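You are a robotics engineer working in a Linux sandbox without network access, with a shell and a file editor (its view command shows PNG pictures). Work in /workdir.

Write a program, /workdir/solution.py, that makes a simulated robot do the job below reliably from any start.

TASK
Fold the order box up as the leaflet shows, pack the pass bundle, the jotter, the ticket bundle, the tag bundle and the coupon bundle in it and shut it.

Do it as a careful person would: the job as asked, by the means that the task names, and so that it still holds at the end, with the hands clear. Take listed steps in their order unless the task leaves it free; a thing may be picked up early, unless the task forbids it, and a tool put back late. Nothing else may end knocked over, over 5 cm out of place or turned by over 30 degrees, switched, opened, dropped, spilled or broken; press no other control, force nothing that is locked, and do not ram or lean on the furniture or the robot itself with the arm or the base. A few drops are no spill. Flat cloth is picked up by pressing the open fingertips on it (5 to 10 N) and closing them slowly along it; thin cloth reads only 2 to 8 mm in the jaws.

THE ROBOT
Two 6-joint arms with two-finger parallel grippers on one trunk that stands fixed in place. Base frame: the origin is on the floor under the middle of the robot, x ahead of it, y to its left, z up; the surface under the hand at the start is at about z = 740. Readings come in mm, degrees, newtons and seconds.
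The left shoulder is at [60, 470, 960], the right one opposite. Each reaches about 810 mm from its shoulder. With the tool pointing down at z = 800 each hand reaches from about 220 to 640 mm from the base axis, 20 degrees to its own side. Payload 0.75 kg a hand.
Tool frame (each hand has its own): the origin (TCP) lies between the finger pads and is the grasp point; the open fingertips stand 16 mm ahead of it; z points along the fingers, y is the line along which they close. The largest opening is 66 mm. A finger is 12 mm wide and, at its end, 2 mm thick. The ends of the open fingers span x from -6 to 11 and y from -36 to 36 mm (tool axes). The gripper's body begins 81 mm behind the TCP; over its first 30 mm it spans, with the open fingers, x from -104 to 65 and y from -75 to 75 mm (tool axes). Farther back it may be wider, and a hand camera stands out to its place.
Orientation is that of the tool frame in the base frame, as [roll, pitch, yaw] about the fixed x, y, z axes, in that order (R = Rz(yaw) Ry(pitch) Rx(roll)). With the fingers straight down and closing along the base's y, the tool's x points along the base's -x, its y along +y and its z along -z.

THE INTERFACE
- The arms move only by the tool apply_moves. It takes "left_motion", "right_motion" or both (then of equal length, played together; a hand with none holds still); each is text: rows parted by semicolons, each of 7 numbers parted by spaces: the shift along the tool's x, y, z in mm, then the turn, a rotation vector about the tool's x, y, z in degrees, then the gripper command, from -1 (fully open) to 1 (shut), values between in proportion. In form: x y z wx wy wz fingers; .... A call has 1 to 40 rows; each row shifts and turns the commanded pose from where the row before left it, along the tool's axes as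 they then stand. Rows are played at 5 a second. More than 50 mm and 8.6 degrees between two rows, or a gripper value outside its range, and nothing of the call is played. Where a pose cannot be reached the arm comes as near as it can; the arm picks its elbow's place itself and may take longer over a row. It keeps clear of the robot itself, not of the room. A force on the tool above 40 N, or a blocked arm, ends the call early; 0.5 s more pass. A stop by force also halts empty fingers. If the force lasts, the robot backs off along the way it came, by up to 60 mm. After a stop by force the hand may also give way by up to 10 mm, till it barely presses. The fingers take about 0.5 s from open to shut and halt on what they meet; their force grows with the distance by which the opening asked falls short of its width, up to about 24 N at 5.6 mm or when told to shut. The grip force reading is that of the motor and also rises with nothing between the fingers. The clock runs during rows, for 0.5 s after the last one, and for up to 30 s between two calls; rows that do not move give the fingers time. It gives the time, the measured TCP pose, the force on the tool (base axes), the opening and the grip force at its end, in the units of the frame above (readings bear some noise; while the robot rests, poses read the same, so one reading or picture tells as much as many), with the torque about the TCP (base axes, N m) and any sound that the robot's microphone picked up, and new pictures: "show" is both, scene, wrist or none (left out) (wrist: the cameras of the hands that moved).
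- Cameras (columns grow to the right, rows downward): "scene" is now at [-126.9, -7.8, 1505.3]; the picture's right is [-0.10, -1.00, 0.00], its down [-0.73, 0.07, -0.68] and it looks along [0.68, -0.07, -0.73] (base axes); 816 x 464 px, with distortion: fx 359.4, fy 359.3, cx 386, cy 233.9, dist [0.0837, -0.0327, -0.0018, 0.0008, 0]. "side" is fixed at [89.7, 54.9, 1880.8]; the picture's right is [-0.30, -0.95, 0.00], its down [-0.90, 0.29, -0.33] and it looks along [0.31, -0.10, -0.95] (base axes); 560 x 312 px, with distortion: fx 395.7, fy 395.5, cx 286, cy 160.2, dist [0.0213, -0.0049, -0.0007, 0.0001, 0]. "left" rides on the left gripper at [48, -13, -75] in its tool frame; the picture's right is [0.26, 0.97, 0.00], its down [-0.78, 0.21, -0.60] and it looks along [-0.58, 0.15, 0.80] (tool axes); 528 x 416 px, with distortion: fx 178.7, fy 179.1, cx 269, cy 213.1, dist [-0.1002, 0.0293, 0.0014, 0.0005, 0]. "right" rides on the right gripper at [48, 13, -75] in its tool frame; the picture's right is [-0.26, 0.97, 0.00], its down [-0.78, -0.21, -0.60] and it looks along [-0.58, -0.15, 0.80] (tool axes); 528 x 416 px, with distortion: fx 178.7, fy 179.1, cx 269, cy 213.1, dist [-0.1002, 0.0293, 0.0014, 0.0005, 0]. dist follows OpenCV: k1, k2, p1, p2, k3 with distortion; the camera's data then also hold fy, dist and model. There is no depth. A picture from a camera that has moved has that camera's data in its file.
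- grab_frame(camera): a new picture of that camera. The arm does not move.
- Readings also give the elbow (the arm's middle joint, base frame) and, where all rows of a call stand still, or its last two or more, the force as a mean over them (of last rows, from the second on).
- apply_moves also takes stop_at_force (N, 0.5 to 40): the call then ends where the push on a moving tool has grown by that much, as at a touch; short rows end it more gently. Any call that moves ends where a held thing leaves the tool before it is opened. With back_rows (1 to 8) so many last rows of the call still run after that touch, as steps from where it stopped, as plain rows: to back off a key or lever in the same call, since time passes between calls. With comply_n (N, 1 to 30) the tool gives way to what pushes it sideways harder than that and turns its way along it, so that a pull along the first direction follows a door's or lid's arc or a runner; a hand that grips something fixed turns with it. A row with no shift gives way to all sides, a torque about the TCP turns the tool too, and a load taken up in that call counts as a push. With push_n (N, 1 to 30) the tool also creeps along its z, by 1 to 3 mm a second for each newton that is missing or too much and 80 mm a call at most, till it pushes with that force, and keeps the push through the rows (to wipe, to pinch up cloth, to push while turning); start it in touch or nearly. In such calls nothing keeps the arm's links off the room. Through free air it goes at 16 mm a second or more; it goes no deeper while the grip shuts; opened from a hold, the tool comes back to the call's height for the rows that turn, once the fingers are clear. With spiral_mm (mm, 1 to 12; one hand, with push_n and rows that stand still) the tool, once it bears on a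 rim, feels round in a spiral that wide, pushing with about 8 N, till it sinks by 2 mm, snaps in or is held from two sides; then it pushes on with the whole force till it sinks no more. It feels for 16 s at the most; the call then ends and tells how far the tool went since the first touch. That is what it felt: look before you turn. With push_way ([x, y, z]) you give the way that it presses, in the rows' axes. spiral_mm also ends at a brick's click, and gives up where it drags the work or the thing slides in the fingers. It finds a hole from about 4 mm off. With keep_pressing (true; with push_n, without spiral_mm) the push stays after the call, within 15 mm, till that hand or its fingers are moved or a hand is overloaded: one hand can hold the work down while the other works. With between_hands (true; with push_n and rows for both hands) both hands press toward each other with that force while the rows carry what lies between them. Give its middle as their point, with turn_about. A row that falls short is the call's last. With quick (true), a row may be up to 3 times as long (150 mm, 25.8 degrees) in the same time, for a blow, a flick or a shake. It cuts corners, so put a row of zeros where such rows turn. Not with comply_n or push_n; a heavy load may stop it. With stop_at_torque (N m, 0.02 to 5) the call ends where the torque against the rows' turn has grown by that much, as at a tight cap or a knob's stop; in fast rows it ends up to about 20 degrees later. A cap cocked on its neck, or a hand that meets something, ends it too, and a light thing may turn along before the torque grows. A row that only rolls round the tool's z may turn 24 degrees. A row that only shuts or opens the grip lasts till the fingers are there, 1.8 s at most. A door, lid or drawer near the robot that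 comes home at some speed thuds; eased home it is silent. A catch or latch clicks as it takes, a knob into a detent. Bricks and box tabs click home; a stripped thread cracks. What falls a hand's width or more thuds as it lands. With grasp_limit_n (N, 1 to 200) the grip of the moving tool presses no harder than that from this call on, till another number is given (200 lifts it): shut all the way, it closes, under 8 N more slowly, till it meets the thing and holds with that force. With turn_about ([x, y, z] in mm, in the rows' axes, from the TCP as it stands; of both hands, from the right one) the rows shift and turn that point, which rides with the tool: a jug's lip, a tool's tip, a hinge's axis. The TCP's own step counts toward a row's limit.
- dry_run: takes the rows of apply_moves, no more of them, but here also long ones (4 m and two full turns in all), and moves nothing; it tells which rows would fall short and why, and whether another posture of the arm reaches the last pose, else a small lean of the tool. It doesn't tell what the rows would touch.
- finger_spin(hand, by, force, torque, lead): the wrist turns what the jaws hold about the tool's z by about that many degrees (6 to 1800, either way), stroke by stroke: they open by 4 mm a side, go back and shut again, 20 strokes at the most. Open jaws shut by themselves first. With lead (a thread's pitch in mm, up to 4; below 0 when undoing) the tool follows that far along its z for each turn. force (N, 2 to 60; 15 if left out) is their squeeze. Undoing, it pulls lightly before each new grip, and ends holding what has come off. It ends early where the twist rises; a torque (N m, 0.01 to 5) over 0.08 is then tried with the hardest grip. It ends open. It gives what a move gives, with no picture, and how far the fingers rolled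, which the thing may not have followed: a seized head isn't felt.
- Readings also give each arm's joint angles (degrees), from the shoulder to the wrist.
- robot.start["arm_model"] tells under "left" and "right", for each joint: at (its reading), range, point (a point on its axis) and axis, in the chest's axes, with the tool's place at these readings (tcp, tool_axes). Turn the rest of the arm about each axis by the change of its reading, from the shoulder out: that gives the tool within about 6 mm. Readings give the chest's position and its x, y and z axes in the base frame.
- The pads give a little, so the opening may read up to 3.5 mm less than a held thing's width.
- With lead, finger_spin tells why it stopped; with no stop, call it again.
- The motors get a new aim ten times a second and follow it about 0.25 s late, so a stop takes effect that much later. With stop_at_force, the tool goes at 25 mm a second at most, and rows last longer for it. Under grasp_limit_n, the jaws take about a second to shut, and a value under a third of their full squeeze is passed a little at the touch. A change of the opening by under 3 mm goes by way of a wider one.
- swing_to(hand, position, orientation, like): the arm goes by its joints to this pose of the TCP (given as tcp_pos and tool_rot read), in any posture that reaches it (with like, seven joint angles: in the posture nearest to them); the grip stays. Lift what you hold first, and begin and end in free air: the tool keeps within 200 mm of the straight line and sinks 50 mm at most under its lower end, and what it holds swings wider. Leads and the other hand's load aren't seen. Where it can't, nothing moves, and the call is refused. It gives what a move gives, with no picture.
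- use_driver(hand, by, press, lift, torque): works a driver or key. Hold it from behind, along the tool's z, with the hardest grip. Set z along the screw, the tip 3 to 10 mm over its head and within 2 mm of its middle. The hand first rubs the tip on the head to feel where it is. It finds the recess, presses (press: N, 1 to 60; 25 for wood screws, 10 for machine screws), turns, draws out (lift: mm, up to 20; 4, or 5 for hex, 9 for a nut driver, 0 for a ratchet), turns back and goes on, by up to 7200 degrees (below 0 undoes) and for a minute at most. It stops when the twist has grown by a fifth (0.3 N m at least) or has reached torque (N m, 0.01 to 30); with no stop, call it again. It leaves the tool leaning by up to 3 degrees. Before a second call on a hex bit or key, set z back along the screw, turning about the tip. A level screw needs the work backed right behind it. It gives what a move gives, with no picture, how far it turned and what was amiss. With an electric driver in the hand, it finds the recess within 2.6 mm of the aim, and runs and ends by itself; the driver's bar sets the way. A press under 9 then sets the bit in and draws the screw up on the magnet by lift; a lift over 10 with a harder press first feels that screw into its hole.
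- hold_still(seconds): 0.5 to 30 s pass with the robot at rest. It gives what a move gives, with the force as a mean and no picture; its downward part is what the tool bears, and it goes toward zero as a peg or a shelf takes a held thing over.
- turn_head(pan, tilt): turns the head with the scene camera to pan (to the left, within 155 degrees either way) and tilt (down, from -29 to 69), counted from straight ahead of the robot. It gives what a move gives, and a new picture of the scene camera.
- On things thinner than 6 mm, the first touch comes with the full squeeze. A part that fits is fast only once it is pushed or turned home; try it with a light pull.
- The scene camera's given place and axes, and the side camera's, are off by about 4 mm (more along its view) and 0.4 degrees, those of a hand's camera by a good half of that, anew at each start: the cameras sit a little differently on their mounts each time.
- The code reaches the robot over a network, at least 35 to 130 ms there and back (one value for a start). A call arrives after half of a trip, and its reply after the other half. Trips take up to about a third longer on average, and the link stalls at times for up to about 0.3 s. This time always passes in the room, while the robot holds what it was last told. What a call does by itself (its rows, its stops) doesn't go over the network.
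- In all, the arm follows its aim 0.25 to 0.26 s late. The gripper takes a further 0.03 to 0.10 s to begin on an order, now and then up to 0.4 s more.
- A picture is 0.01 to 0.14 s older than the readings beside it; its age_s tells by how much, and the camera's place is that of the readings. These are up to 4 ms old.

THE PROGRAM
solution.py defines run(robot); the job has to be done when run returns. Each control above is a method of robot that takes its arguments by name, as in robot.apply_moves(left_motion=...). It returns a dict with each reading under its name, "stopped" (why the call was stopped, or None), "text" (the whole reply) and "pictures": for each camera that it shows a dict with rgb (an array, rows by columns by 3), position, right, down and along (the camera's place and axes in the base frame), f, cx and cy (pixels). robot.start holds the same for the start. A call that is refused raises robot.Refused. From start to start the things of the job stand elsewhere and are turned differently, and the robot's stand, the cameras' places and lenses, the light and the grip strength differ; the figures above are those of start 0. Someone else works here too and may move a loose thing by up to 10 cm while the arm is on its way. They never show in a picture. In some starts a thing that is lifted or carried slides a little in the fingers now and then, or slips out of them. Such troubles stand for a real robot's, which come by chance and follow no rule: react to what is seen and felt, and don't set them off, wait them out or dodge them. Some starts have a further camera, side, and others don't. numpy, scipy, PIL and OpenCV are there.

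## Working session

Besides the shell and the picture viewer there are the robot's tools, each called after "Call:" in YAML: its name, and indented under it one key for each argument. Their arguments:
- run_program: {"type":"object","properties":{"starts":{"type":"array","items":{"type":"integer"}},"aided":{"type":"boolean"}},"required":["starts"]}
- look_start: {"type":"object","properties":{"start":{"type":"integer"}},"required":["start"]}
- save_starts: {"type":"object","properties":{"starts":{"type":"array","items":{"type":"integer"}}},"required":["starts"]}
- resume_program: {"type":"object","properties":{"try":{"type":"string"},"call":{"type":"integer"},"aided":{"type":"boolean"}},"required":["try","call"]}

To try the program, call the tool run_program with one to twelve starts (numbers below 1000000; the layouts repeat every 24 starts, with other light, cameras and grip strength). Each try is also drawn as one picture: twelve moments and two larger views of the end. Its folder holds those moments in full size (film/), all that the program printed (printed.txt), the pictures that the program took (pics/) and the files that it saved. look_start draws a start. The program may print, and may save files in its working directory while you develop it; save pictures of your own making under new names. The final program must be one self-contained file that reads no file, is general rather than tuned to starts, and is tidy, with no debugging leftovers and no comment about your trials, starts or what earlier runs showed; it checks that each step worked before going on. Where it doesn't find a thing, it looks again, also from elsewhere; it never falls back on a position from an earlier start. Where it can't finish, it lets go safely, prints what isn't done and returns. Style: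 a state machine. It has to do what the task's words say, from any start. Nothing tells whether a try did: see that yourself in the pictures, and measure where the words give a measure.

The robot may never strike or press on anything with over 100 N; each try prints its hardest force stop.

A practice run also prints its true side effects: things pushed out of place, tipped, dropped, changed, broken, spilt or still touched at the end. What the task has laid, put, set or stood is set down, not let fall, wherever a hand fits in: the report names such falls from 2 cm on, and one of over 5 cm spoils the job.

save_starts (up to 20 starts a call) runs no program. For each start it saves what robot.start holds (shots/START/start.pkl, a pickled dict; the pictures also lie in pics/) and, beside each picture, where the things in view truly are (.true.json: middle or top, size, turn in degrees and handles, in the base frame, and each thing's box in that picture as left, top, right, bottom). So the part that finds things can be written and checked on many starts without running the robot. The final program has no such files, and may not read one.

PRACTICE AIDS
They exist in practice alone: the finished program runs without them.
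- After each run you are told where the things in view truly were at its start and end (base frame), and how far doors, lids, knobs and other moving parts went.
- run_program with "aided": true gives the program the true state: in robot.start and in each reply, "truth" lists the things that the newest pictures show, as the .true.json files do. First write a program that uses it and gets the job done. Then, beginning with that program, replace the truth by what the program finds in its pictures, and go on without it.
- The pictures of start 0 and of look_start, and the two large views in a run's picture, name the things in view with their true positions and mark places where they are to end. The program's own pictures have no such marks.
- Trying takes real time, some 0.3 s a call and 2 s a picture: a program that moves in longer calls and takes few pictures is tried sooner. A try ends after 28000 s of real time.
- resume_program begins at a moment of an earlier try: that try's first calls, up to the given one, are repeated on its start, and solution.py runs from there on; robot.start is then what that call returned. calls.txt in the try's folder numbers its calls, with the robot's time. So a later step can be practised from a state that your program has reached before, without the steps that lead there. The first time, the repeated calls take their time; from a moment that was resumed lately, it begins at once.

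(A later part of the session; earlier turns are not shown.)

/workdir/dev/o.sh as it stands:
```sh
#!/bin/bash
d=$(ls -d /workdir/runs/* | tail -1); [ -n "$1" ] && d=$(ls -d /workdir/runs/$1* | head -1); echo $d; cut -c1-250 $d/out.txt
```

```bash
cd /workdir && dev/o.sh | grep -v TRUTH
```

```text
/workdir/runs/042_start2
  choose [ 7.5 18.  80. ]
  look 0.96 747 [415.   33.8  -1.4] {'front': 90, 'top': 89, 'inner': 90, "('side', -1)": 89, "('ear', -1, 1)": 85, "('ear', -1, -1)": 72, "('side', 1)": 90, "('ear', 1, 1)": 85, "('ear', 1, -1)": 84}
  see pass bundle scene [372. 367. -32.] 0.66 rival 0.25 [0.66, 0.43] off [ 3.3 -8.4] -4 z0 tilt 0
  see jotter scene [558. 381.  38.] 0.67 rival 0.15 [0.67, 0.4] off [-4.2 -0.2] -4 z0 tilt 0
  see ticket bundle scene [ 621. -304.  -64.] 0.70 rival 0.16 [0.7, 0.16] off [ 1.2 -6.3] -2 z0 tilt 0
  see tag bundle scene [ 328. -446.   94.] 0.80 rival 0.28 [0.8, 0.33] off [-1.6  4.2] -2 z0 tilt 0
  see coupon bundle scene [ 503. -388. -136.] 0.72 rival 0.35 [0.72, 0.18] off [ 5.7 -2.7] 0 z0 tilt 0
  transfer pass bundle left 12
  see pass bundle left [375. 372. -28.] 0.76 rival 0.25 [0.76, 0.37] off [ 3.6 -2.6] 0 z0 tilt 0
  transfer pass bundle left 12
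  touch 0.8 [-3.9, 2.1, 15.4]
  see pass bundle left [406.7 240.  305.6] 0.77 rival 0.18 [0.77, 0.42] off [ 3.4 -0.4] -0 z26 tilt 0
  slid 1.0
  down [-3.   1.6 -0.1]
  see pass bundle left [455.3  44.9 -92. ] 0.93 rival 0.75 [0.2, 0.93] off [ 5.2 -1.5] 0 z3 tilt 0
  transfer jotter left 11
  see jotter left [562. 381.  38.] 0.71 rival 0.20 [0.71, 0.14] off [-1.3 -2.9] -4 z0 tilt 0
  transfer jotter left 11
  touch 1.5 [-6.9, 1.8, 10.5]
  see jotter left [516.1 232.8  63.8] 0.68 rival 0.17 [0.68, 0.04] off [-4.2 -3.3] -0 z29 tilt 0
  slid 1.9
  down [-1.8  2.8 -0.7]
  see jotter left [456.3  46.9  90. ] 0.80 rival 0.58 [0.12, 0.8] off [-5.1  0.9] -2 z19 tilt 0
  transfer ticket bundle right -26
  choose {'right': 24}
  transfer ticket bundle right 9
  see ticket bundle right [ 596.1 -377.2  -64. ] 0.75 rival 0.24 [0.75, 0.2] off [ 1.9 -7.6] -1 z0 tilt 0
  transfer ticket bundle right 9
  touch 0.4 [-5.0, -1.5, 6.6]
  see ticket bundle right [ 491.7 -184.8  285.8] 0.63 rival 0.10 [0.2, 0.63] off [ 7.4 -6.4] 1 z27 tilt 2
  slid -2.7
  down [-1.8 -0.3 -2. ]
  see ticket bundle right [373.3  49.9 -92. ] 0.90 rival 0.28 [0.08, 0.9] off [ 4.2 -1.6] -1 z3 tilt 0
  transfer tag bundle right 9
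  see tag bundle right [ 325. -445.   96.] 0.77 rival 0.33 [0.77, 0.12] off [-0.3  7.1] 0 z0 tilt 0
  transfer tag bundle right 9
  touch -0.0 [-3.0, -2.5, 16.5]
  see tag bundle right [ 352.8 -168.6   91.8] 0.70 rival 0.06 [0.18, 0.7] off [-0.6  1.2] -2 z28 tilt 1
  slid 0.2
  down [-1.5 -0.1 -0.5]
  see tag bundle right [373.3  48.9  88. ] 0.71 rival 0.10 [0.05, 0.71] off [-1.1  0.7] -1 z19 tilt 0
  transfer coupon bundle right 11
  see coupon bundle right [ 504. -390. -136.] 0.73 rival 0.31 [0.73, 0.08] off [ 6.4 -0.6] 0 z0 tilt 0
  transfer coupon bundle right 11
  touch -0.1 [-2.2, 0.7, 9.0]
  see coupon bundle right [ 451.1 -186.  -171.5] 0.43 rival 0.10 [0.11, 0.43] off [6.8 8.3] -9 z27 tilt 1
  slid 0.6
  down [-1.1  0.7  3.3]
  see coupon bundle right [ 414.5  -27.1 -186. ] 0.73 rival 0.20 [0.06, 0.73] off [0.4 5.1] -5 z3 tilt 0
  look 0.95 731 [414.8  33.7  -1.5] {'front': 90, 'top': 89, 'inner': 90, "('side', -1)": 89, "('ear', -1, 1)": 85, "('ear', -1, -1)": 72, "('side', 1)": 90, "('ear', 1, 1)": 85, "('ear', 1, -1)": 84}
== MARK packed call 275 place [414.8  33.7  -1.5] {'front': 90, 'top': 89, 'inner': 90, "('side', -1)": 89, "('ear', -1, 1)": 85, "('ear', -1, -1)": 72, "('side', 1)": 90, "('ear', 1, 1)": 85, "('ear', 1, -1)": 84}
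pass bundle [39.7 15.7  8. ] -271.0 0
jotter [39.7 17.7 24. ] -87.0 0
ticket bundle [-42.3  18.3   8. ] -270.0 0
tag bundle [-43.3  14.2  24. ] -90.0 0
coupon bundle [ -1. -57.   8.] 0.0 0
```

```bash
cd /workdir; wc -l src/*.py dev/*.py; cat src/a_geom.py src/b_box.py
```

```text
   103 src/a_geom.py
   100 src/b_box.py
   265 src/c_vision.py
    81 src/c_wbundles.py
   177 src/d_arm.py
   114 src/e_plan.py
   163 src/f_steps.py
    84 src/g_fold.py
   232 src/g_pack.py
    45 src/h_lid.py
    15 dev/b.py
    90 dev/base.py
    16 dev/e1.py
    12 dev/e10.py
    14 dev/e11.py
     4 dev/e12.py
    14 dev/e13.py
    11 dev/e14.py
    15 dev/e15.py
    13 dev/e16.py
    10 dev/e17.py
    24 dev/e2.py
    13 dev/e3.py
    21 dev/e4.py
    29 dev/e5.py
    15 dev/e6.py
    16 dev/e7.py
    13 dev/e8.py
    14 dev/e9.py
    42 dev/fit1.py
    85 dev/fit2.py
    34 dev/fit3.py
    24 dev/fit4.py
     8 dev/fit5.py
    22 dev/fit6.py
    18 dev/fit7.py
    60 dev/harness.py
    41 dev/kin.py
    24 dev/m.py
    21 dev/mosaic.py
   147 dev/old_e_steps.py
     4 dev/sub.py
     5 dev/t1.py
    32 dev/t10.py
    10 dev/t11.py
     9 dev/t12.py
    16 dev/t2.py
    37 dev/t3.py
    10 dev/t4.py
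     9 dev/t5.py
    10 dev/t6.py
    21 dev/t7.py
    10 dev/t8.py
    13 dev/t9.py
    40 dev/u.py
    31 dev/v.py
     9 dev/w.py
  2515 total
import re
from itertools import product

import cv2
import numpy as np
from scipy.fft import irfft2, next_fast_len, rfft2
from scipy.ndimage import map_coordinates
from scipy.spatial.distance import cdist
from scipy.spatial.transform import Rotation

# ---------------------------------------------------------------- geometry
# Lengths are in mm, angles in degrees, forces in newtons.

HANDS = ("left", "right")
TABLE = 740.0
RAD = np.pi / 180


def vec(*values):
    return np.array(values, float)


def unit(v):
    return v / (np.linalg.norm(v, axis=-1, keepdims=True) + 1e-12)


def turn(rotvec):
    """Rotation matrix of a rotation vector."""
    return cv2.Rodrigues(np.asarray(rotvec, float) * RAD)[0]


def rotvec(matrix):
    return Rotation.from_matrix(matrix).as_rotvec() / RAD


def rx(angle):
    return turn([angle, 0, 0])


def ry(angle):
    return turn([0, angle, 0])


def rz(angle):
    return turn([0, 0, angle])


def wrap(angle, period=360):
    return (angle + period / 2) % period - period / 2


UP = vec(0, 0, 1)
DOWN = ry(180)

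# -------------------------------------------------------------- kinematics

SHOULDER = {"left": vec(60, 470, 960), "right": vec(60, -470, 960)}
UPPER_ARM, FOREARM, HAND, ELBOW_OFFSET = 305.94, 300.0, 199.7, 11.31
FINGER_TIP = 16.0
WIDEST = 66.0


def chain(hand, q):
    """TCP, tool axes, and a point on each joint's axis with its direction."""
    shoulder = SHOULDER[hand]
    waist = rz(q[0])
    elbow = shoulder + waist @ ry(q[1] + ELBOW_OFFSET)[:, 2] * UPPER_ARM
    fore = waist @ ry(q[1] + q[2])
    wrist = elbow + fore[:, 2] * FOREARM
    rolled = fore @ rz(q[3])
    tool = rolled @ ry(q[4]) @ rz(q[5])
    points = np.array([shoulder, shoulder, elbow, wrist, wrist, wrist])
    axes = np.array([UP, waist[:, 1], waist[:, 1], fore[:, 2], rolled[:, 1], tool[:, 2]])
    return wrist + tool[:, 2] * HAND, tool, points, axes


def joint_angles(hand, position, axes):
    """Inverse kinematics with the elbow up and the wrist not flipped."""
    d = position - axes[:, 2] * HAND - SHOULDER[hand]
    span = min(np.linalg.norm(d), UPPER_ARM + FOREARM - 0.2)
    waist = np.arctan2(d[1], d[0]) / RAD
    lean = np.arctan2(np.hypot(d[0], d[1]), d[2])
    lean -= np.arccos((UPPER_ARM**2 + span**2 - FOREARM**2) / (2 * UPPER_ARM * span))
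    bend = np.pi - np.arccos((UPPER_ARM**2 + FOREARM**2 - span**2) / (2 * UPPER_ARM * FOREARM))
    m = (rz(waist) @ ry((lean + bend) / RAD)).T @ axes
    wrist = vec(np.arctan2(m[1, 2], m[0, 2]), np.arccos(np.clip(m[2, 2], -1, 1)),
                np.arctan2(m[2, 1], -m[2, 0])) / RAD
    return np.r_[waist, lean / RAD - ELBOW_OFFSET, bend / RAD + ELBOW_OFFSET, wrist]


def reach_margin(hand, position, axes):
    """How far (roughly in degrees) a pose lies inside the arm's limits."""
    q = joint_angles(hand, position, axes)
    span = np.linalg.norm(position - axes[:, 2] * HAND - SHOULDER[hand])
    return min((604 - span) / 3, 70 - q[1], q[1] + 104, 178 - q[2], 126 - q[4], q[4] - 5,
               175 - abs(q[3]), 175 - abs(q[5]))


def read_pose(reply, hand):
    axes = Rotation.from_euler("xyz", reply[hand + "_tool_rot"], degrees=True).as_matrix()
    return np.array(reply[hand + "_tcp_pos"], float), axes


# ------------------------------------------------------------ the box model
# Box frame: the origin lies on the table under the middle of the base,
# X points to the far side wall, Y to the front wall, Z up.

CARD = 3.0
SIDE_X, WALL_Y, EAR_Y, WALL_HEIGHT = 96.5, 91.5, 88.0, 51.0
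TOP_Y, INNER_Y, INNER_END = 142.5, 149.2, 198.4
LID_Y, WING_X, WING_END, FLAP_Y, FLAP_END = -142.6, 91.8, 135.2, -315.7, -359.0
NEAR, FAR = -1, 1
FRONT, BACK = 1, -1


class Panel:
    """A convex piece of the blank, hinged to its parent."""

    def __init__(self, parent, hinge, outward, outline):
        self.parent = parent
        self.hinge = vec(*hinge, 0)
        self.axis = np.cross(vec(*outward, 0), UP)
        self.corners = np.array(outline, float)
        self.sides = np.roll(self.corners, -1, 0) - self.corners
        normals = unit(self.sides[:, ::-1] * [1, -1])
        self.normals = normals * np.sign(normals[0] @ (self.corners[0] - self.corners.mean(0)))
        self.limits = (self.normals * self.corners).sum(1)
        spans = [np.linspace(a, b, 2 + int((b - a) / 15)) for a, b in zip(self.corners.min(0), self.corners.max(0))]
        grid = np.stack(np.meshgrid(*spans, [0]), -1).reshape(-1, 3)
        self.grid = grid[self.contains(grid, 4)]

    def contains(self, points, margin=0.0):
        return (points[..., :2] @ self.normals.T < self.limits + margin).all(-1)


def make_panels():
    def both(*half):
        return list(half) + [(-x, y) for x, y in half[::-1]]

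    panels = {
        "base": Panel(None, (0, 0), (0, 1), both((SIDE_X, -WALL_Y), (SIDE_X, WALL_Y))),
        "front": Panel("base", (0, WALL_Y), (0, 1), both((97.5, WALL_Y), (97.5, TOP_Y))),
        "top": Panel("front", (0, TOP_Y), (0, 1), both((93.5, TOP_Y), (93.5, INNER_Y))),
        "inner": Panel("top", (0, INNER_Y), (0, 1), both((93.6, INNER_Y), (91.1, INNER_END))),
        "back": Panel("base", (0, -WALL_Y), (0, -1), both((97.5, -WALL_Y), (97.5, LID_Y))),
        "lid": Panel("back", (0, LID_Y), (0, -1), both((WING_X, LID_Y), (WING_X, FLAP_Y))),
        "flap": Panel("lid", (0, FLAP_Y), (0, -1), both((87.2, FLAP_Y), (76.2, FLAP_END))),
    }
    side = [(SIDE_X, -EAR_Y), (147.6, -EAR_Y), (147.6, EAR_Y), (SIDE_X, EAR_Y)]
    ear = [(99.6, EAR_Y), (145.7, EAR_Y), (145.7, 128.5), (135, 147.6), (99.6, 147.6)]
    wing = [(WING_X, -145), (113.8, -161.2), (127.3, -179.7), (WING_END, -197),
            (WING_END, -293.4), (WING_X, -309.7)]
    for s in (NEAR, FAR):
        panels["side", s] = Panel("base", (s * SIDE_X, 0), (s, 0), [(s * x, y) for x, y in side])
        panels["wing", s] = Panel("lid", (s * WING_X, 0), (s, 0), [(s * x, y) for x, y in wing])
        for e in (FRONT, BACK):
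            panels["ear", s, e] = Panel(("side", s), (0, e * EAR_Y), (0, e),
                                        [(s * x, e * y) for x, y in ear])
    return panels


PANELS = make_panels()
NAMES = list(PANELS)


def panel_frames(place, angles):
    """For each panel the axes and origin that carry its flat drawing into the room."""
    frames = {"base": (rz(place[2]), vec(place[0], place[1], TABLE + CARD / 2))}
    for name, angle in zip(NAMES[1:], angles):
        panel = PANELS[name]
        axes, origin = frames[panel.parent]
        folded = axes @ turn(panel.axis * angle)
        frames[name] = folded, origin + (axes - folded) @ panel.hinge
    return frames


def make_rim():
    """Points along all panels' edges: panel number, place and outward normal."""
    rim = []
    for number, panel in enumerate(PANELS.values()):
        for corner, side, normal in zip(panel.corners, panel.sides, panel.normals):
            length = np.linalg.norm(side)
            for along in np.linspace(3, length - 3, int(length / 6) if length > 12 else 0):
                rim.append([number, *(corner + side * along / length), 0, *normal, 0])
    rim = np.array(rim)
    return rim[:, 0].astype(int), rim[:, 1:4], rim[:, 4:]


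RIM_PANEL, RIM_POINT, RIM_NORMAL = make_rim()


def card_depth(frames, eye, rays):
    """Distance along each ray to the nearest panel (inf where it meets none)."""
    depth = np.full(len(rays), np.inf)
    for name, (axes, origin) in frames.items():
        start, way = (eye - origin) @ axes, rays @ axes
        for face in (-CARD / 2, CARD / 2):
            distance = (face - start[2]) / (way[:, 2] + 1e-9)
            hit = (distance > 0) & PANELS[name].contains(start + distance[:, None] * way)
            depth = np.where(hit, np.minimum(depth, distance), depth)
    return depth
```

```bash
cd /workdir; cat src/d_arm.py src/e_plan.py
```

```text
# ------------------------------------------------------------------ moving

STIFFNESS = vec(1.0, 5.0, 3.5, 1.4, 1.8, 1.0)        # N m per degree
SAG = vec(0, 0.14, 0.14, 0.45, 0.45, 0)              # degrees per N m of weight
FRICTION = vec(0.14, 0.22, 0.12, 0.13, 0.13, 0.1)    # degrees of lag
LOAD_FRICTION = vec(0.08, 0.08, 0.08, 0.08, 0.08, 0)  # further degrees per N m


class Trouble(Exception):
    """A step did not work out."""


class Stopped(Trouble):
    """The robot cut a move short."""


class Pose:
    """A true tool pose, with the opening and the force that the fingertips are to exert."""

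    def __init__(self, position, axes, gap, force=(0, 0, 0)):
        self.position = np.array(position, float)
        self.axes = axes
        self.gap = gap
        self.force = np.array(force, float)

    def but(self, shift=(0, 0, 0), gap=None, force=None):
        return Pose(self.position + shift, self.axes, self.gap if gap is None else gap,
                    self.force if force is None else force)

    def toward(self, other, t):
        axes = self.axes @ turn(rotvec(self.axes.T @ other.axes) * t)
        mix = lambda a, b: a + (b - a) * t
        return Pose(mix(self.position, other.position), axes, mix(self.gap, other.gap),
                    mix(self.force, other.force))

    def tip(self, finger=0):
        return self.position + self.axes @ tip_offset(self.gap, finger)


def tip_offset(gap, finger):
    """The end of a finger's pad (finger: -1, 1, or 0 for the middle) in the tool frame."""
    return vec(3, finger * gap / 2, FINGER_TIP)


def at_tip(point, axes, gap, finger=0, force=(0, 0, 0)):
    return Pose(point - axes @ tip_offset(gap, finger), axes, gap, force)


def weight_torques(hand, q):
    position, tool, points, axes = chain(hand, q)
    masses = [(1, 0.8, points[1] * 0.35 + points[2] * 0.65), (2, 0.32, points[2] * 0.65 + points[3] * 0.35),
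              (3, 0.41, points[2] * 0.17 + points[3] * 0.83), (4, 0.115, points[3] + tool[:, 2] * 45),
              (5, 0.6, position + tool @ vec(-8, 0, -100))]
    torques = np.zeros(6)
    for link, mass, centre in masses:
        torques[:link + 1] += (np.cross(centre - points, -0.00981 * mass * UP) * axes).sum(1)[:link + 1]
    return torques


class Arm:
    """Turns wanted true poses into rows, making up for sag, friction and give."""

    def __init__(self, hand, estimate):
        self.hand = hand
        self.estimate = estimate
        self.goal = self.command = self.strain = None
        self.drag = np.zeros(6)

    def aim(self, pose):
        """The pose to command so that the tool comes to the wanted one."""
        q = self.estimate.reading(self.hand, pose.position, pose.axes)
        position, tool, points, axes = chain(self.hand, q)
        levers = position + tool[:, 2] * FINGER_TIP - points
        push = (np.cross(levers, pose.force) * axes).sum(1) / 1000
        weight = weight_torques(self.hand, q)
        strain = q + push / STIFFNESS
        if self.strain is not None:
            self.drag = np.clip(self.drag + (strain - self.strain) / 0.15, -1, 1)
        self.strain = strain
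        lag = self.drag * (FRICTION + LOAD_FRICTION * abs(push - weight))
        return chain(self.hand, strain - SAG * weight + lag)[:2]

    def restart(self, pose):
        """Take the arm to be at rest in this pose."""
        self.strain, self.drag = None, np.zeros(6)
        self.command, self.goal = self.aim(pose), pose

    def row(self, pose):
        """A row toward the pose, and whether it gets there."""
        target, start = Pose(*self.aim(pose), 0), Pose(*self.command, 0)
        count = 1 + int(max(np.linalg.norm(target.position - start.position) / 49,
                            np.linalg.norm(rotvec(start.axes.T @ target.axes)) / 8.4))
        step = start.toward(target, 1 / count)
        self.command, self.goal = (step.position, step.axes), pose
        return np.r_[(step.position - start.position) @ start.axes, rotvec(start.axes.T @ step.axes),
                     np.clip(1 - 2 * pose.gap / WIDEST, -1, 1)], count == 1

    def route(self, poses, speed, spin):
        """The poses with steps filled in between them."""
        route, before = [], self.goal
        for pose in poses:
            count = 1 + int(max(np.linalg.norm(pose.position - before.position) / speed,
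                                np.linalg.norm(rotvec(before.axes.T @ pose.axes)) / spin,
                                np.linalg.norm(pose.force - before.force) / 6) - 1e-6)
            route += [before.toward(pose, k / count) for k in range(1, count + 1)]
            before = pose
        return route


class Rig:
    """The robot with its two arms, its cameras and what they have shown."""

    def __init__(self, robot):
        self.robot = robot
        self.reply = robot.start
        self.estimate = Estimate()
        self.arms = {hand: Arm(hand, self.estimate) for hand in HANDS}
        self.bundles = {}
        self.heard = ""

    def note(self, reply):
        self.reply = reply
        self.heard += reply["text"]
        return reply

    def now(self, hand):
        """The tool's true pose, from the newest reading."""
        joints = joint_angles(hand, *read_pose(self.reply, hand))
        return Pose(*self.estimate.arm(hand, joints)[:2], self.reply[hand + "_finger_gap"])

    def goal(self, hand):
        return self.arms[hand].goal

    def swing(self, hand, pose):
        """Go to a pose in free air by the joints, which also tells where the command stands."""
        arm = self.arms[hand]
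        arm.restart(pose.but(gap=self.reply[hand + "_finger_gap"]))
        position, axes = arm.command
        like = np.insert(joint_angles(hand, position, axes), 2, 0)
        if hand == "left":
            like *= (-1, 1, 1, 1, -1, 1, -1)
        orientation = Rotation.from_matrix(axes).as_euler("xyz", degrees=True)
        self.note(self.robot.swing_to(hand=hand, position=position.tolist(),
                                      orientation=orientation.tolist(), like=like.tolist()))

    def move(self, ways, speed=30, spin=6, wait=0, carrying=False, **options):
        """Take each hand through its list of poses, then stay for so many rows."""
        routes = {hand: self.arms[hand].route(poses, speed, spin) for hand, poses in ways.items()}
        for hand, route in routes.items():
            if min(reach_margin(hand, *chain(hand, self.estimate.reading(hand, p.position, p.axes))[:2])
                   for p in route) < 0.5:
                raise Trouble("a pose is out of the %s hand's reach" % hand)
        done, length = 0, max(map(len, routes.values())) + wait
        while done < length:
            texts, reached = {hand: [] for hand in routes}, []
            while done < length and len(reached) < 40:
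                rows = {hand: self.arms[hand].row(route[min(done, len(route) - 1)]) for hand, route in routes.items()}
                for hand, (row, _) in rows.items():
                    texts[hand].append(" ".join("%.4f" % v for v in row))
                done += all(there for _, there in rows.values())
                reached.append(done)
            reply = self.note(self.robot.apply_moves(
                **{hand + "_motion": ";".join(rows) for hand, rows in texts.items()}, **options))
            stop = reply["stopped"] or ("out of reach" if "out of reach" in reply["text"] else "")
            if stop:
                for hand in routes:
                    self.arms[hand].restart(self.now(hand))
                if carrying or "left the tool" not in stop:
                    raise Stopped(stop)
                row = re.search(r"row (\d+)", stop)
                done = min(reached[int(row[1]) - 1] if row else done, length - 1)

    def view(self, camera):
        reply = self.robot.grab_frame(camera=camera)
        return View(camera, reply["pictures"][camera], self.reply)


# ---------------------------------------------------------- choosing poses

SIDE_OF = {"left": 1, "right": -1}
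OTHER = {"left": "right", "right": "left"}
PLATE_X, PLATE_Z = 185.0, 846.0       # the robot's own deck, with the margin that it keeps
LEAFLET_X, LEAFLET_Y = 598.0, 320.0


def pointing(closing, lean=(0, 0, 0)):
    """Tool axes with y along the closing line, pointing down, then turned by the lean."""
    y = unit(np.array(closing, float))
    return turn(lean) @ np.array([np.cross(y, -UP), y, -UP]).T


def heading(hand, point):
    d = point - SHOULDER[hand]
    return np.arctan2(d[1], d[0]) / RAD


def leaning(direction, lean):
    """Tool axes with the fingers pointing down and, by the lean, along the direction."""
    return rz(direction) @ ry(-lean) @ DOWN


def resting_on(point, axes, gap, force):
    """The pose in which the lowest corner of the fingertips lies level with the point."""
    return at_tip(point + UP * 5 * abs(axes[2, 0]), axes, gap, 0, (0, 0, -force))


def looking(hand, target, distance, tilt, direction, roll=0):
    """A pose from which the hand's camera sees the target just beside the fingers."""
    axes = leaning(direction, tilt) @ rz(roll)
    sight = axes @ unit(vec(-0.2, 0.08 * SIDE_OF[hand], 1))
    eye = target - sight * distance
    return Pose(eye - axes @ vec(48, -13 * SIDE_OF[hand], -75), axes, WIDEST)


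def spheres_of(poses, fingers=True):
    """The gripper's spheres in the room for each of the poses."""
    every = []
    for pose in poses:
        local = np.vstack([hand_spheres(pose.gap), (45, 0, -90, 23)])
        local = local[local[:, 2] < (99 if fingers else -60)]
        every.append(np.c_[pose.position + local[:, :3] @ pose.axes.T, local[:, 3]])
    return np.vstack(every)


def gap_between(a, b):
    return (cdist(a[:, :3], b[:, :3]) - a[:, 3:] - b[:, 3]).min()


def card_spheres(frames):
    return np.vstack([np.c_[origin + PANELS[name].grid @ axes.T, np.full(len(PANELS[name].grid), 2)]
                      for name, (axes, origin) in frames.items()])


def ease(hand, poses, obstacles):
    """The least room (in mm, reach counted alike) that the gripper's body has along the poses."""
    body = spheres_of(poses, fingers=False)
    x, y, z, radius = body.T
    deck = np.hypot(np.maximum(x - PLATE_X, 0), np.maximum(z - PLATE_Z, 0)) - radius
    leaflet = np.maximum((LEAFLET_X + 0.55 * (z - TABLE) - x) * 0.87, abs(y) - LEAFLET_Y) - radius
    reach = min(reach_margin(hand, pose.position, pose.axes) for pose in poses)
    return min(deck.min(), leaflet.min(), (z - TABLE - radius).min(), gap_between(body, obstacles), 3 * reach - 9)


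def ranked(rig, hand, ways, enough=20):
    """(score, poses) for each way, given as (cost, poses); the best first."""
    obstacles = card_spheres(rig.estimate.frames())
    scored = [(min(ease(hand, poses, obstacles), enough) - cost, poses) for cost, poses in ways]
    return sorted(scored, key=lambda pair: -pair[0])


def choose(rig, ways):
    """One of its ways for each hand, such that they have most room, also from each other."""
    best = {hand: ranked(rig, hand, options)[:12] for hand, options in ways.items()}
    for hand, options in best.items():
        if options[0][0] < -12:
            raise Trouble("the %s hand has no room" % hand)
    if len(best) == 1:
        say("  choose", {h: round(o[0][0]) for h, o in best.items()})
        return {hand: options[0][1] for hand, options in best.items()}
    shapes = {hand: [spheres_of(poses) for _, poses in options] for hand, options in best.items()}
    pairs = [(left[0] + right[0] + 2 * min(gap_between(a, b), 25), left[1], right[1], left[0], right[0], gap_between(a, b))
             for left, a in zip(best["left"], shapes["left"]) for right, b in zip(best["right"], shapes["right"])]
    _, left, right, *rest = max(pairs, key=lambda pair: pair[0])
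    say("  choose", vec(*rest))
    return {"left": left, "right": right}


def within_reach(hand, pose):
    """The pose, drawn toward the shoulder if the arm would have to stretch for it."""
    wrist = pose.position - pose.axes[:, 2] * HAND - SHOULDER[hand]
    return pose.but(-unit(wrist * (1, 1, 0)) * max(np.linalg.norm(wrist) - 590, 0))


def transit(hand, start, end, step=400):
    """Poses along the straight line, with the tool turning as the joints would turn it."""
    a, b = (joint_angles(hand, pose.position, pose.axes) for pose in (start, end))
    count = 1 + int(max(abs(b - a).max() / 30, np.linalg.norm(end.position - start.position) / step))
    between = [Pose(start.position + (end.position - start.position) * t, chain(hand, a + (b - a) * t)[1], end.gap)
               for t in np.arange(1, count) / count]
    return [within_reach(hand, pose) for pose in between] + [end]


def travel(rig, targets, height=130):
    """Take the hands up, across and down to the targets, the fingertips at least so high on the way."""
    def above(hand, pose):
        return within_reach(hand, pose.but(UP * max(TABLE + height - pose.tip()[2], 0), force=(0, 0, 0)))
    ways = {}
    for hand, target in targets.items():
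        start = above(hand, rig.goal(hand))
        ways[hand] = [start, *transit(hand, start, above(hand, target)), target]
    rig.move(ways, speed=40, spin=8)
```

```bash
cd /workdir; cat src/f_steps.py src/g_fold.py
```

```text
# ------------------------------------------------------------ common moves

WORK_PLACE = vec(405, 15, 0)
CREASE = 0.004 / 176        # N m per degree for each mm of a crease
SET_FROM, SET_SHARE = 12, 0.55


def rest_pose(hand):
    return Pose((330, SIDE_OF[hand] * 430, 1020), DOWN, WIDEST)


def box_axes(rig):
    return rz(rig.estimate.x[2])


def box_point(rig, x, y, z):
    return vec(*rig.estimate.x[:2], TABLE) + box_axes(rig) @ vec(x, y, z)


def calibrate(rig):
    estimate = rig.estimate
    for hand in HANDS:
        rig.swing(hand, rest_pose(hand))
    view = rig.view("scene")
    estimate.x[PLACE], match = find_blank(estimate, view)
    say("blank", estimate.x[PLACE], match, estimate.fit([view]))
    for hand in HANDS:
        for k, (x, y, distance, tilt, swivel, roll) in enumerate((
                (0, 90, 330, 10, 0, 0), (-40, 120, 230, 5, 0, 70), (40, 120, 230, 5, 0, -70),
                (0, 110, 230, 35, 30, 0), (-60, 60, 230, 30, -35, 0))):
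            target = box_point(rig, x, y if hand == "left" else -y - 60, 0)
            pose = looking(hand, target, distance, tilt, heading(hand, target) + swivel, roll)
            rig.move({hand: [pose]}, wait=1)
            match = estimate.fit([rig.view(hand)], (24, 16, 10, 5, 3, 3) if k < 2 else (12, 8, 5, 3, 3))
            say("  fit %.2f" % match, len(estimate.misses[0]), estimate.x[ARM[hand]], estimate.x[MOUNT[hand]][:3])
        rig.move({hand: [rest_pose(hand)]})


def look(rig, *cameras, reaches=(12, 8, 5, 3, 3)):
    match = rig.estimate.fit([rig.view(camera) for camera in cameras], reaches)
    say("  look %.2f" % match, len(rig.estimate.misses[0]), rig.estimate.x[:3],
        {str(n): round(rig.estimate.angle(n)) for n in NAMES[1:] if abs(rig.estimate.angle(n)) > 1})
    return match


def stand_back(rig, y=0):
    """Take both hands out of the way, to where their cameras see the box."""
    poses = {}
    for hand in HANDS:
        target = box_point(rig, 0, y + 70 * SIDE_OF[hand], 0)
        poses[hand] = looking(hand, target, 290, 25, heading(hand, target) - 15 * SIDE_OF[hand])
    travel(rig, poses)


def hinge_frame(rig, name, along):
    """A point on the crease, and the directions outward, along the crease and up off the parent."""
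    panel = PANELS[name]
    axes, origin = rig.estimate.frames()[panel.parent]
    axis = axes @ panel.axis
    return origin + axes @ (panel.hinge + abs(panel.axis) * along), np.cross(axes[:, 2], axis), axis, axes[:, 2]


def holds(rig, hand, spots, force=20):
    """Ways to press the open fingertips on the flat card at one of the spots (cost, x, y)."""
    ways = []
    for cost, x, y in spots:
        point = box_point(rig, x, y, CARD)
        for lean in (10, 20, 30, 38):
            for swivel in (0, -20, 20, -40, 40):
                pose = resting_on(point, leaning(heading(hand, point) + swivel, lean), 56, force)
                ways.append((cost + abs(lean - 20) / 5 + abs(swivel) / 15, [pose]))
    return ways


def press_down(rig, hand, pose):
    rig.move({hand: [pose.but(force=(0, 0, 0)), pose]}, speed=4)


def shortfall(rig, hand):
    """How far, on the level, the hand has come to rest off its goal."""
    return (rig.goal(hand).position - rig.now(hand).position) * (1, 1, 0)


def hover(pose, height=15):
    return pose.but(UP * height, force=(0, 0, 0))


def pinches(rig, name, along, width, inset=6.0):
    """Ways to stand one fingertip behind the crease, pinch the flat panel's edge with the other and tip it up."""
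    hinge, out, axis, _ = hinge_frame(rig, name, along)
    span = width + inset

    def way(flip, pitch):
        foot = hinge - out * inset + UP * (CARD / 2 + 5 * abs(np.sin(pitch * RAD)))

        def pose(tilt, gap, force=0, height=0):
            axes = turn(axis * tilt) @ pointing(out * flip, out * pitch)
            return at_tip(foot + UP * height, axes, min(gap, WIDEST), -flip, (0, 0, -force))
        return [pose(-2.2, span + 5, 19), pose(-2.2, span - 7, 19).but(out * 3), pose(36, span - 7, 19).but(out * 1.5),
                pose(36, span + 7, 5), pose(36, span + 7, 0, 20)]

    return [(abs(pitch) / 3, way(flip, pitch)) for flip in (1, -1) for pitch in (0, 8, -8, 16, -16)]


def pinch_up(rig, hand, name, along, width):
    poses = choose(rig, {hand: pinches(rig, name, along, width)})[hand]
    travel(rig, {hand: hover(poses[0])})
    press_down(rig, hand, poses[0])
    rig.move({hand: poses[1:2]}, wait=1)
    rig.move({hand: poses[2:3]})
    rig.move({hand: poses[3:]})
    rig.estimate.suppose(name, 14, 10)
    rig.estimate.loosen(3, 1.5)


def sweeps(rig, name, along, width, length, end, overlap=11):
    """Ways to carry a raised panel over with the pad of the outer finger."""
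    hinge, out, axis, up = hinge_frame(rig, name, along)
    start = rig.estimate.angle(name)

    def way(flip, pitch):
        axes = pointing(out * flip, out * pitch)
        poses = []
        for angle in np.linspace(start, end, 2 + int((end - start) / 9)):
            radial, inward = (turn(axis * angle) @ v for v in (out, up))
            strain = angle - max(start, SET_SHARE * (angle - SET_FROM))
            force = inward * 1000 * CREASE * length * strain / (width - overlap / 2)
            force -= radial * np.interp(angle, (50, 90), (4, 0))
            point = hinge - inward * CARD / 2
            point += radial * width - up * overlap if angle < 90 else radial * (width - overlap)
            point[2] = max(point[2], TABLE + 1.5 + 5 * abs(axes[2, 0]))
            poses.append(at_tip(point, axes, WIDEST, flip, force))
        return [poses[0].but(out * 6, force=(0, 0, 0))] + poses

    return [(abs(pitch) / 4, way(flip, pitch)) for flip in (1, -1) for pitch in (0, 10, -10, 20, -20, 30, -30)]


def slide_box(rig, place, spots=((0, 120), (0, -200)), press=9):
    """Press a fingertip of each hand on the flat card and slide the box over the table to the place."""
    estimate = rig.estimate
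    start = estimate.x[PLACE].copy()
    count = 2 + int(max(np.linalg.norm((place - start)[:2]) / 10, abs(place - start)[2] / 2.5))
    places = [start + (place - start) * t for t in np.linspace(0, 1, count)]
    options = {}
    for hand, spot in zip(HANDS, spots):
        points = [vec(*p[:2], TABLE) + rz(p[2]) @ vec(*spot, CARD) for p in places]
        drag = unit(points[-1] - points[0]) * press * 0.6
        options[hand] = []
        for lean in (10, 20, 30, 38):
            poses = [resting_on(point, leaning(heading(hand, np.mean(points, 0)), lean), 0, press) for point in points]
            options[hand].append((lean / 5, poses[:1] + [pose.but(force=pose.force + drag) for pose in poses]))
    ways = choose(rig, options)
    travel(rig, {hand: hover(poses[0]) for hand, poses in ways.items()})
    rig.move({hand: [hover(poses[0], 0), poses[0]] for hand, poses in ways.items()}, speed=4)
    rig.move({hand: poses[1:] for hand, poses in ways.items()})
    lags = {hand: (poses[-1].position - rig.now(hand).position) * (1, 1, 0) for hand, poses in ways.items()}
    rig.move({hand: [poses[-1].but(lags[hand])] for hand, poses in ways.items()}, speed=4)
    rig.move({hand: [poses[-1].but(force=(0, 0, -press)), hover(poses[-1], 0), hover(poses[-1])]
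              for hand, poses in ways.items()})
    estimate.x[PLACE] = place
    estimate.loosen(8, 3)
    stand_back(rig)
    look(rig, "scene", *HANDS, reaches=(16, 10, 5, 3, 3))


# ------------------------------------------------------------------ folding

HOLD_SPOTS = {hand: [(0, 0, 55 * s), (1, -20, 70 * s), (2, 0, 110 * s)] for hand, s in SIDE_OF.items()}


def take_places(rig, ways, there=False):
    """Bring each hand down to the first pose of its way."""
    if not there:
        travel(rig, {hand: hover(poses[0]) for hand, poses in ways.items()})
    rig.move({hand: [hover(poses[0], 0), poses[0]] for hand, poses in ways.items()}, speed=4)


def let_go(rig, hand):
    rig.move({hand: [hover(rig.goal(hand), 0), hover(rig.goal(hand))]})


def fold_over(rig, hand, name, along, width, length, peak, spots, dwell=8):
    """Fold a raised panel over to the peak angle and hold it there till the crease has set."""
    holder = OTHER[hand]
    ways = choose(rig, {hand: sweeps(rig, name, along, width, length, peak), holder: holds(rig, holder, spots)})
    take_places(rig, ways)
    poses = ways[hand]
    rig.move({hand: poses[1:]}, speed=8, wait=int(5 * dwell))
    rig.view(hand)
    rest = (SET_SHARE + 0.09 * (dwell > 0)) * (peak - SET_FROM)
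    back = int(len(poses) * max(rest - 25, 0) / peak)
    rig.move({hand: [pose.but(force=(0, 0, 0)) for pose in poses[back:][::-1]]}, speed=10)
    let_go(rig, holder)
    rig.estimate.suppose(name, rest, 6)
    rig.estimate.loosen(3, 1.5)


def ear_turns(rig, side, end, peak, radius=36):
    """Ways to take an ear between the fingers from above and turn it about its crease."""
    box = box_axes(rig)
    start = rig.estimate.angle(("ear", side, end))
    hinge = box_point(rig, side * (SIDE_X + 1), end * EAR_Y, 22)

    def way(flip, pitch, lean):
        def pose(angle, gap):
            turned = box @ rz(side * end * angle)
            axes = ry(-lean) @ turned @ pointing((flip, 0, 0), (pitch, 0, 0))
            return at_tip(hinge + turned @ vec(0, end * radius, 0), axes, gap)
        return [pose(start, 36), *[pose(angle, 0) for angle in np.linspace(start, peak, 12)],
                pose(110, 0), pose(84, 0), pose(84, 24)]

    return [(abs(pitch) / 3 + lean, way(flip, pitch, lean))
            for flip in (1, -1) for pitch in (0, 10, -10) for lean in (0, 3, 6)]


def turn_ear(rig, hand, side, end, peak=148):
    holder = OTHER[hand]
    ways = choose(rig, {hand: ear_turns(rig, side, end, peak), holder: holds(rig, holder, HOLD_SPOTS[holder])})
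    poses = ways[hand]
    travel(rig, {hand: hover(poses[0], 45), holder: hover(ways[holder][0])})
    take_places(rig, ways, True)
    rig.move({hand: poses[1:2]}, wait=2)
    rig.move({hand: poses[2:7]}, spin=7)
    rig.view(hand)
    rig.move({hand: poses[7:-3]}, spin=7, wait=25)
    rig.view(hand)
    rig.move({hand: poses[-3:-1]}, spin=7)
    rig.move({hand: [poses[-1], hover(poses[-1], 45)]}, speed=15)
    let_go(rig, holder)
    rig.estimate.suppose(("ear", side, end), 83, 8)
    rig.estimate.loosen(3, 1.5)


def front_rolls(rig, start):
    """Ways to scoop the front wall up, roll the inner wall over and squeeze it home."""
    box = box_axes(rig)

    def way(flip, pitch):
        def pose(y, z, tilt, gap, push=0, down=0):
            axes = box @ rx(-tilt) @ pointing((0, flip, 0), (0, pitch, 0))
            return at_tip(box_point(rig, 0, y, z), axes, gap, -flip, box @ vec(0, -push, -down))
        return [pose(start + 12, 5, 40, 0), pose(start - 12, 5, 40, 0), pose(172, 25, 40, 0, 1), pose(158, 48, 40, 0, 2),
                pose(135, 68, 42, 0, 2), pose(108, 79, 46, 0, 2), pose(86, 80, 50, 58, 2), pose(59, 78, 50, 52, 5),
                pose(54, 66, 37, 49, 4), pose(51, 53, 24, 46, 3, 3), pose(53, 37, 12, 41, 3, 7), pose(61, 23, 3, 32, 2, 10),
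                pose(71, 15, 0, 22, 2, 10), pose(88, 14, 0, 0, 1, 3), pose(88, 8, 0, 0, 1, 16), pose(74, 14, 0, 30)]

    return [(abs(pitch) / 3, way(flip, pitch)) for flip in (1, -1) for pitch in (0, 10, -10)]
```

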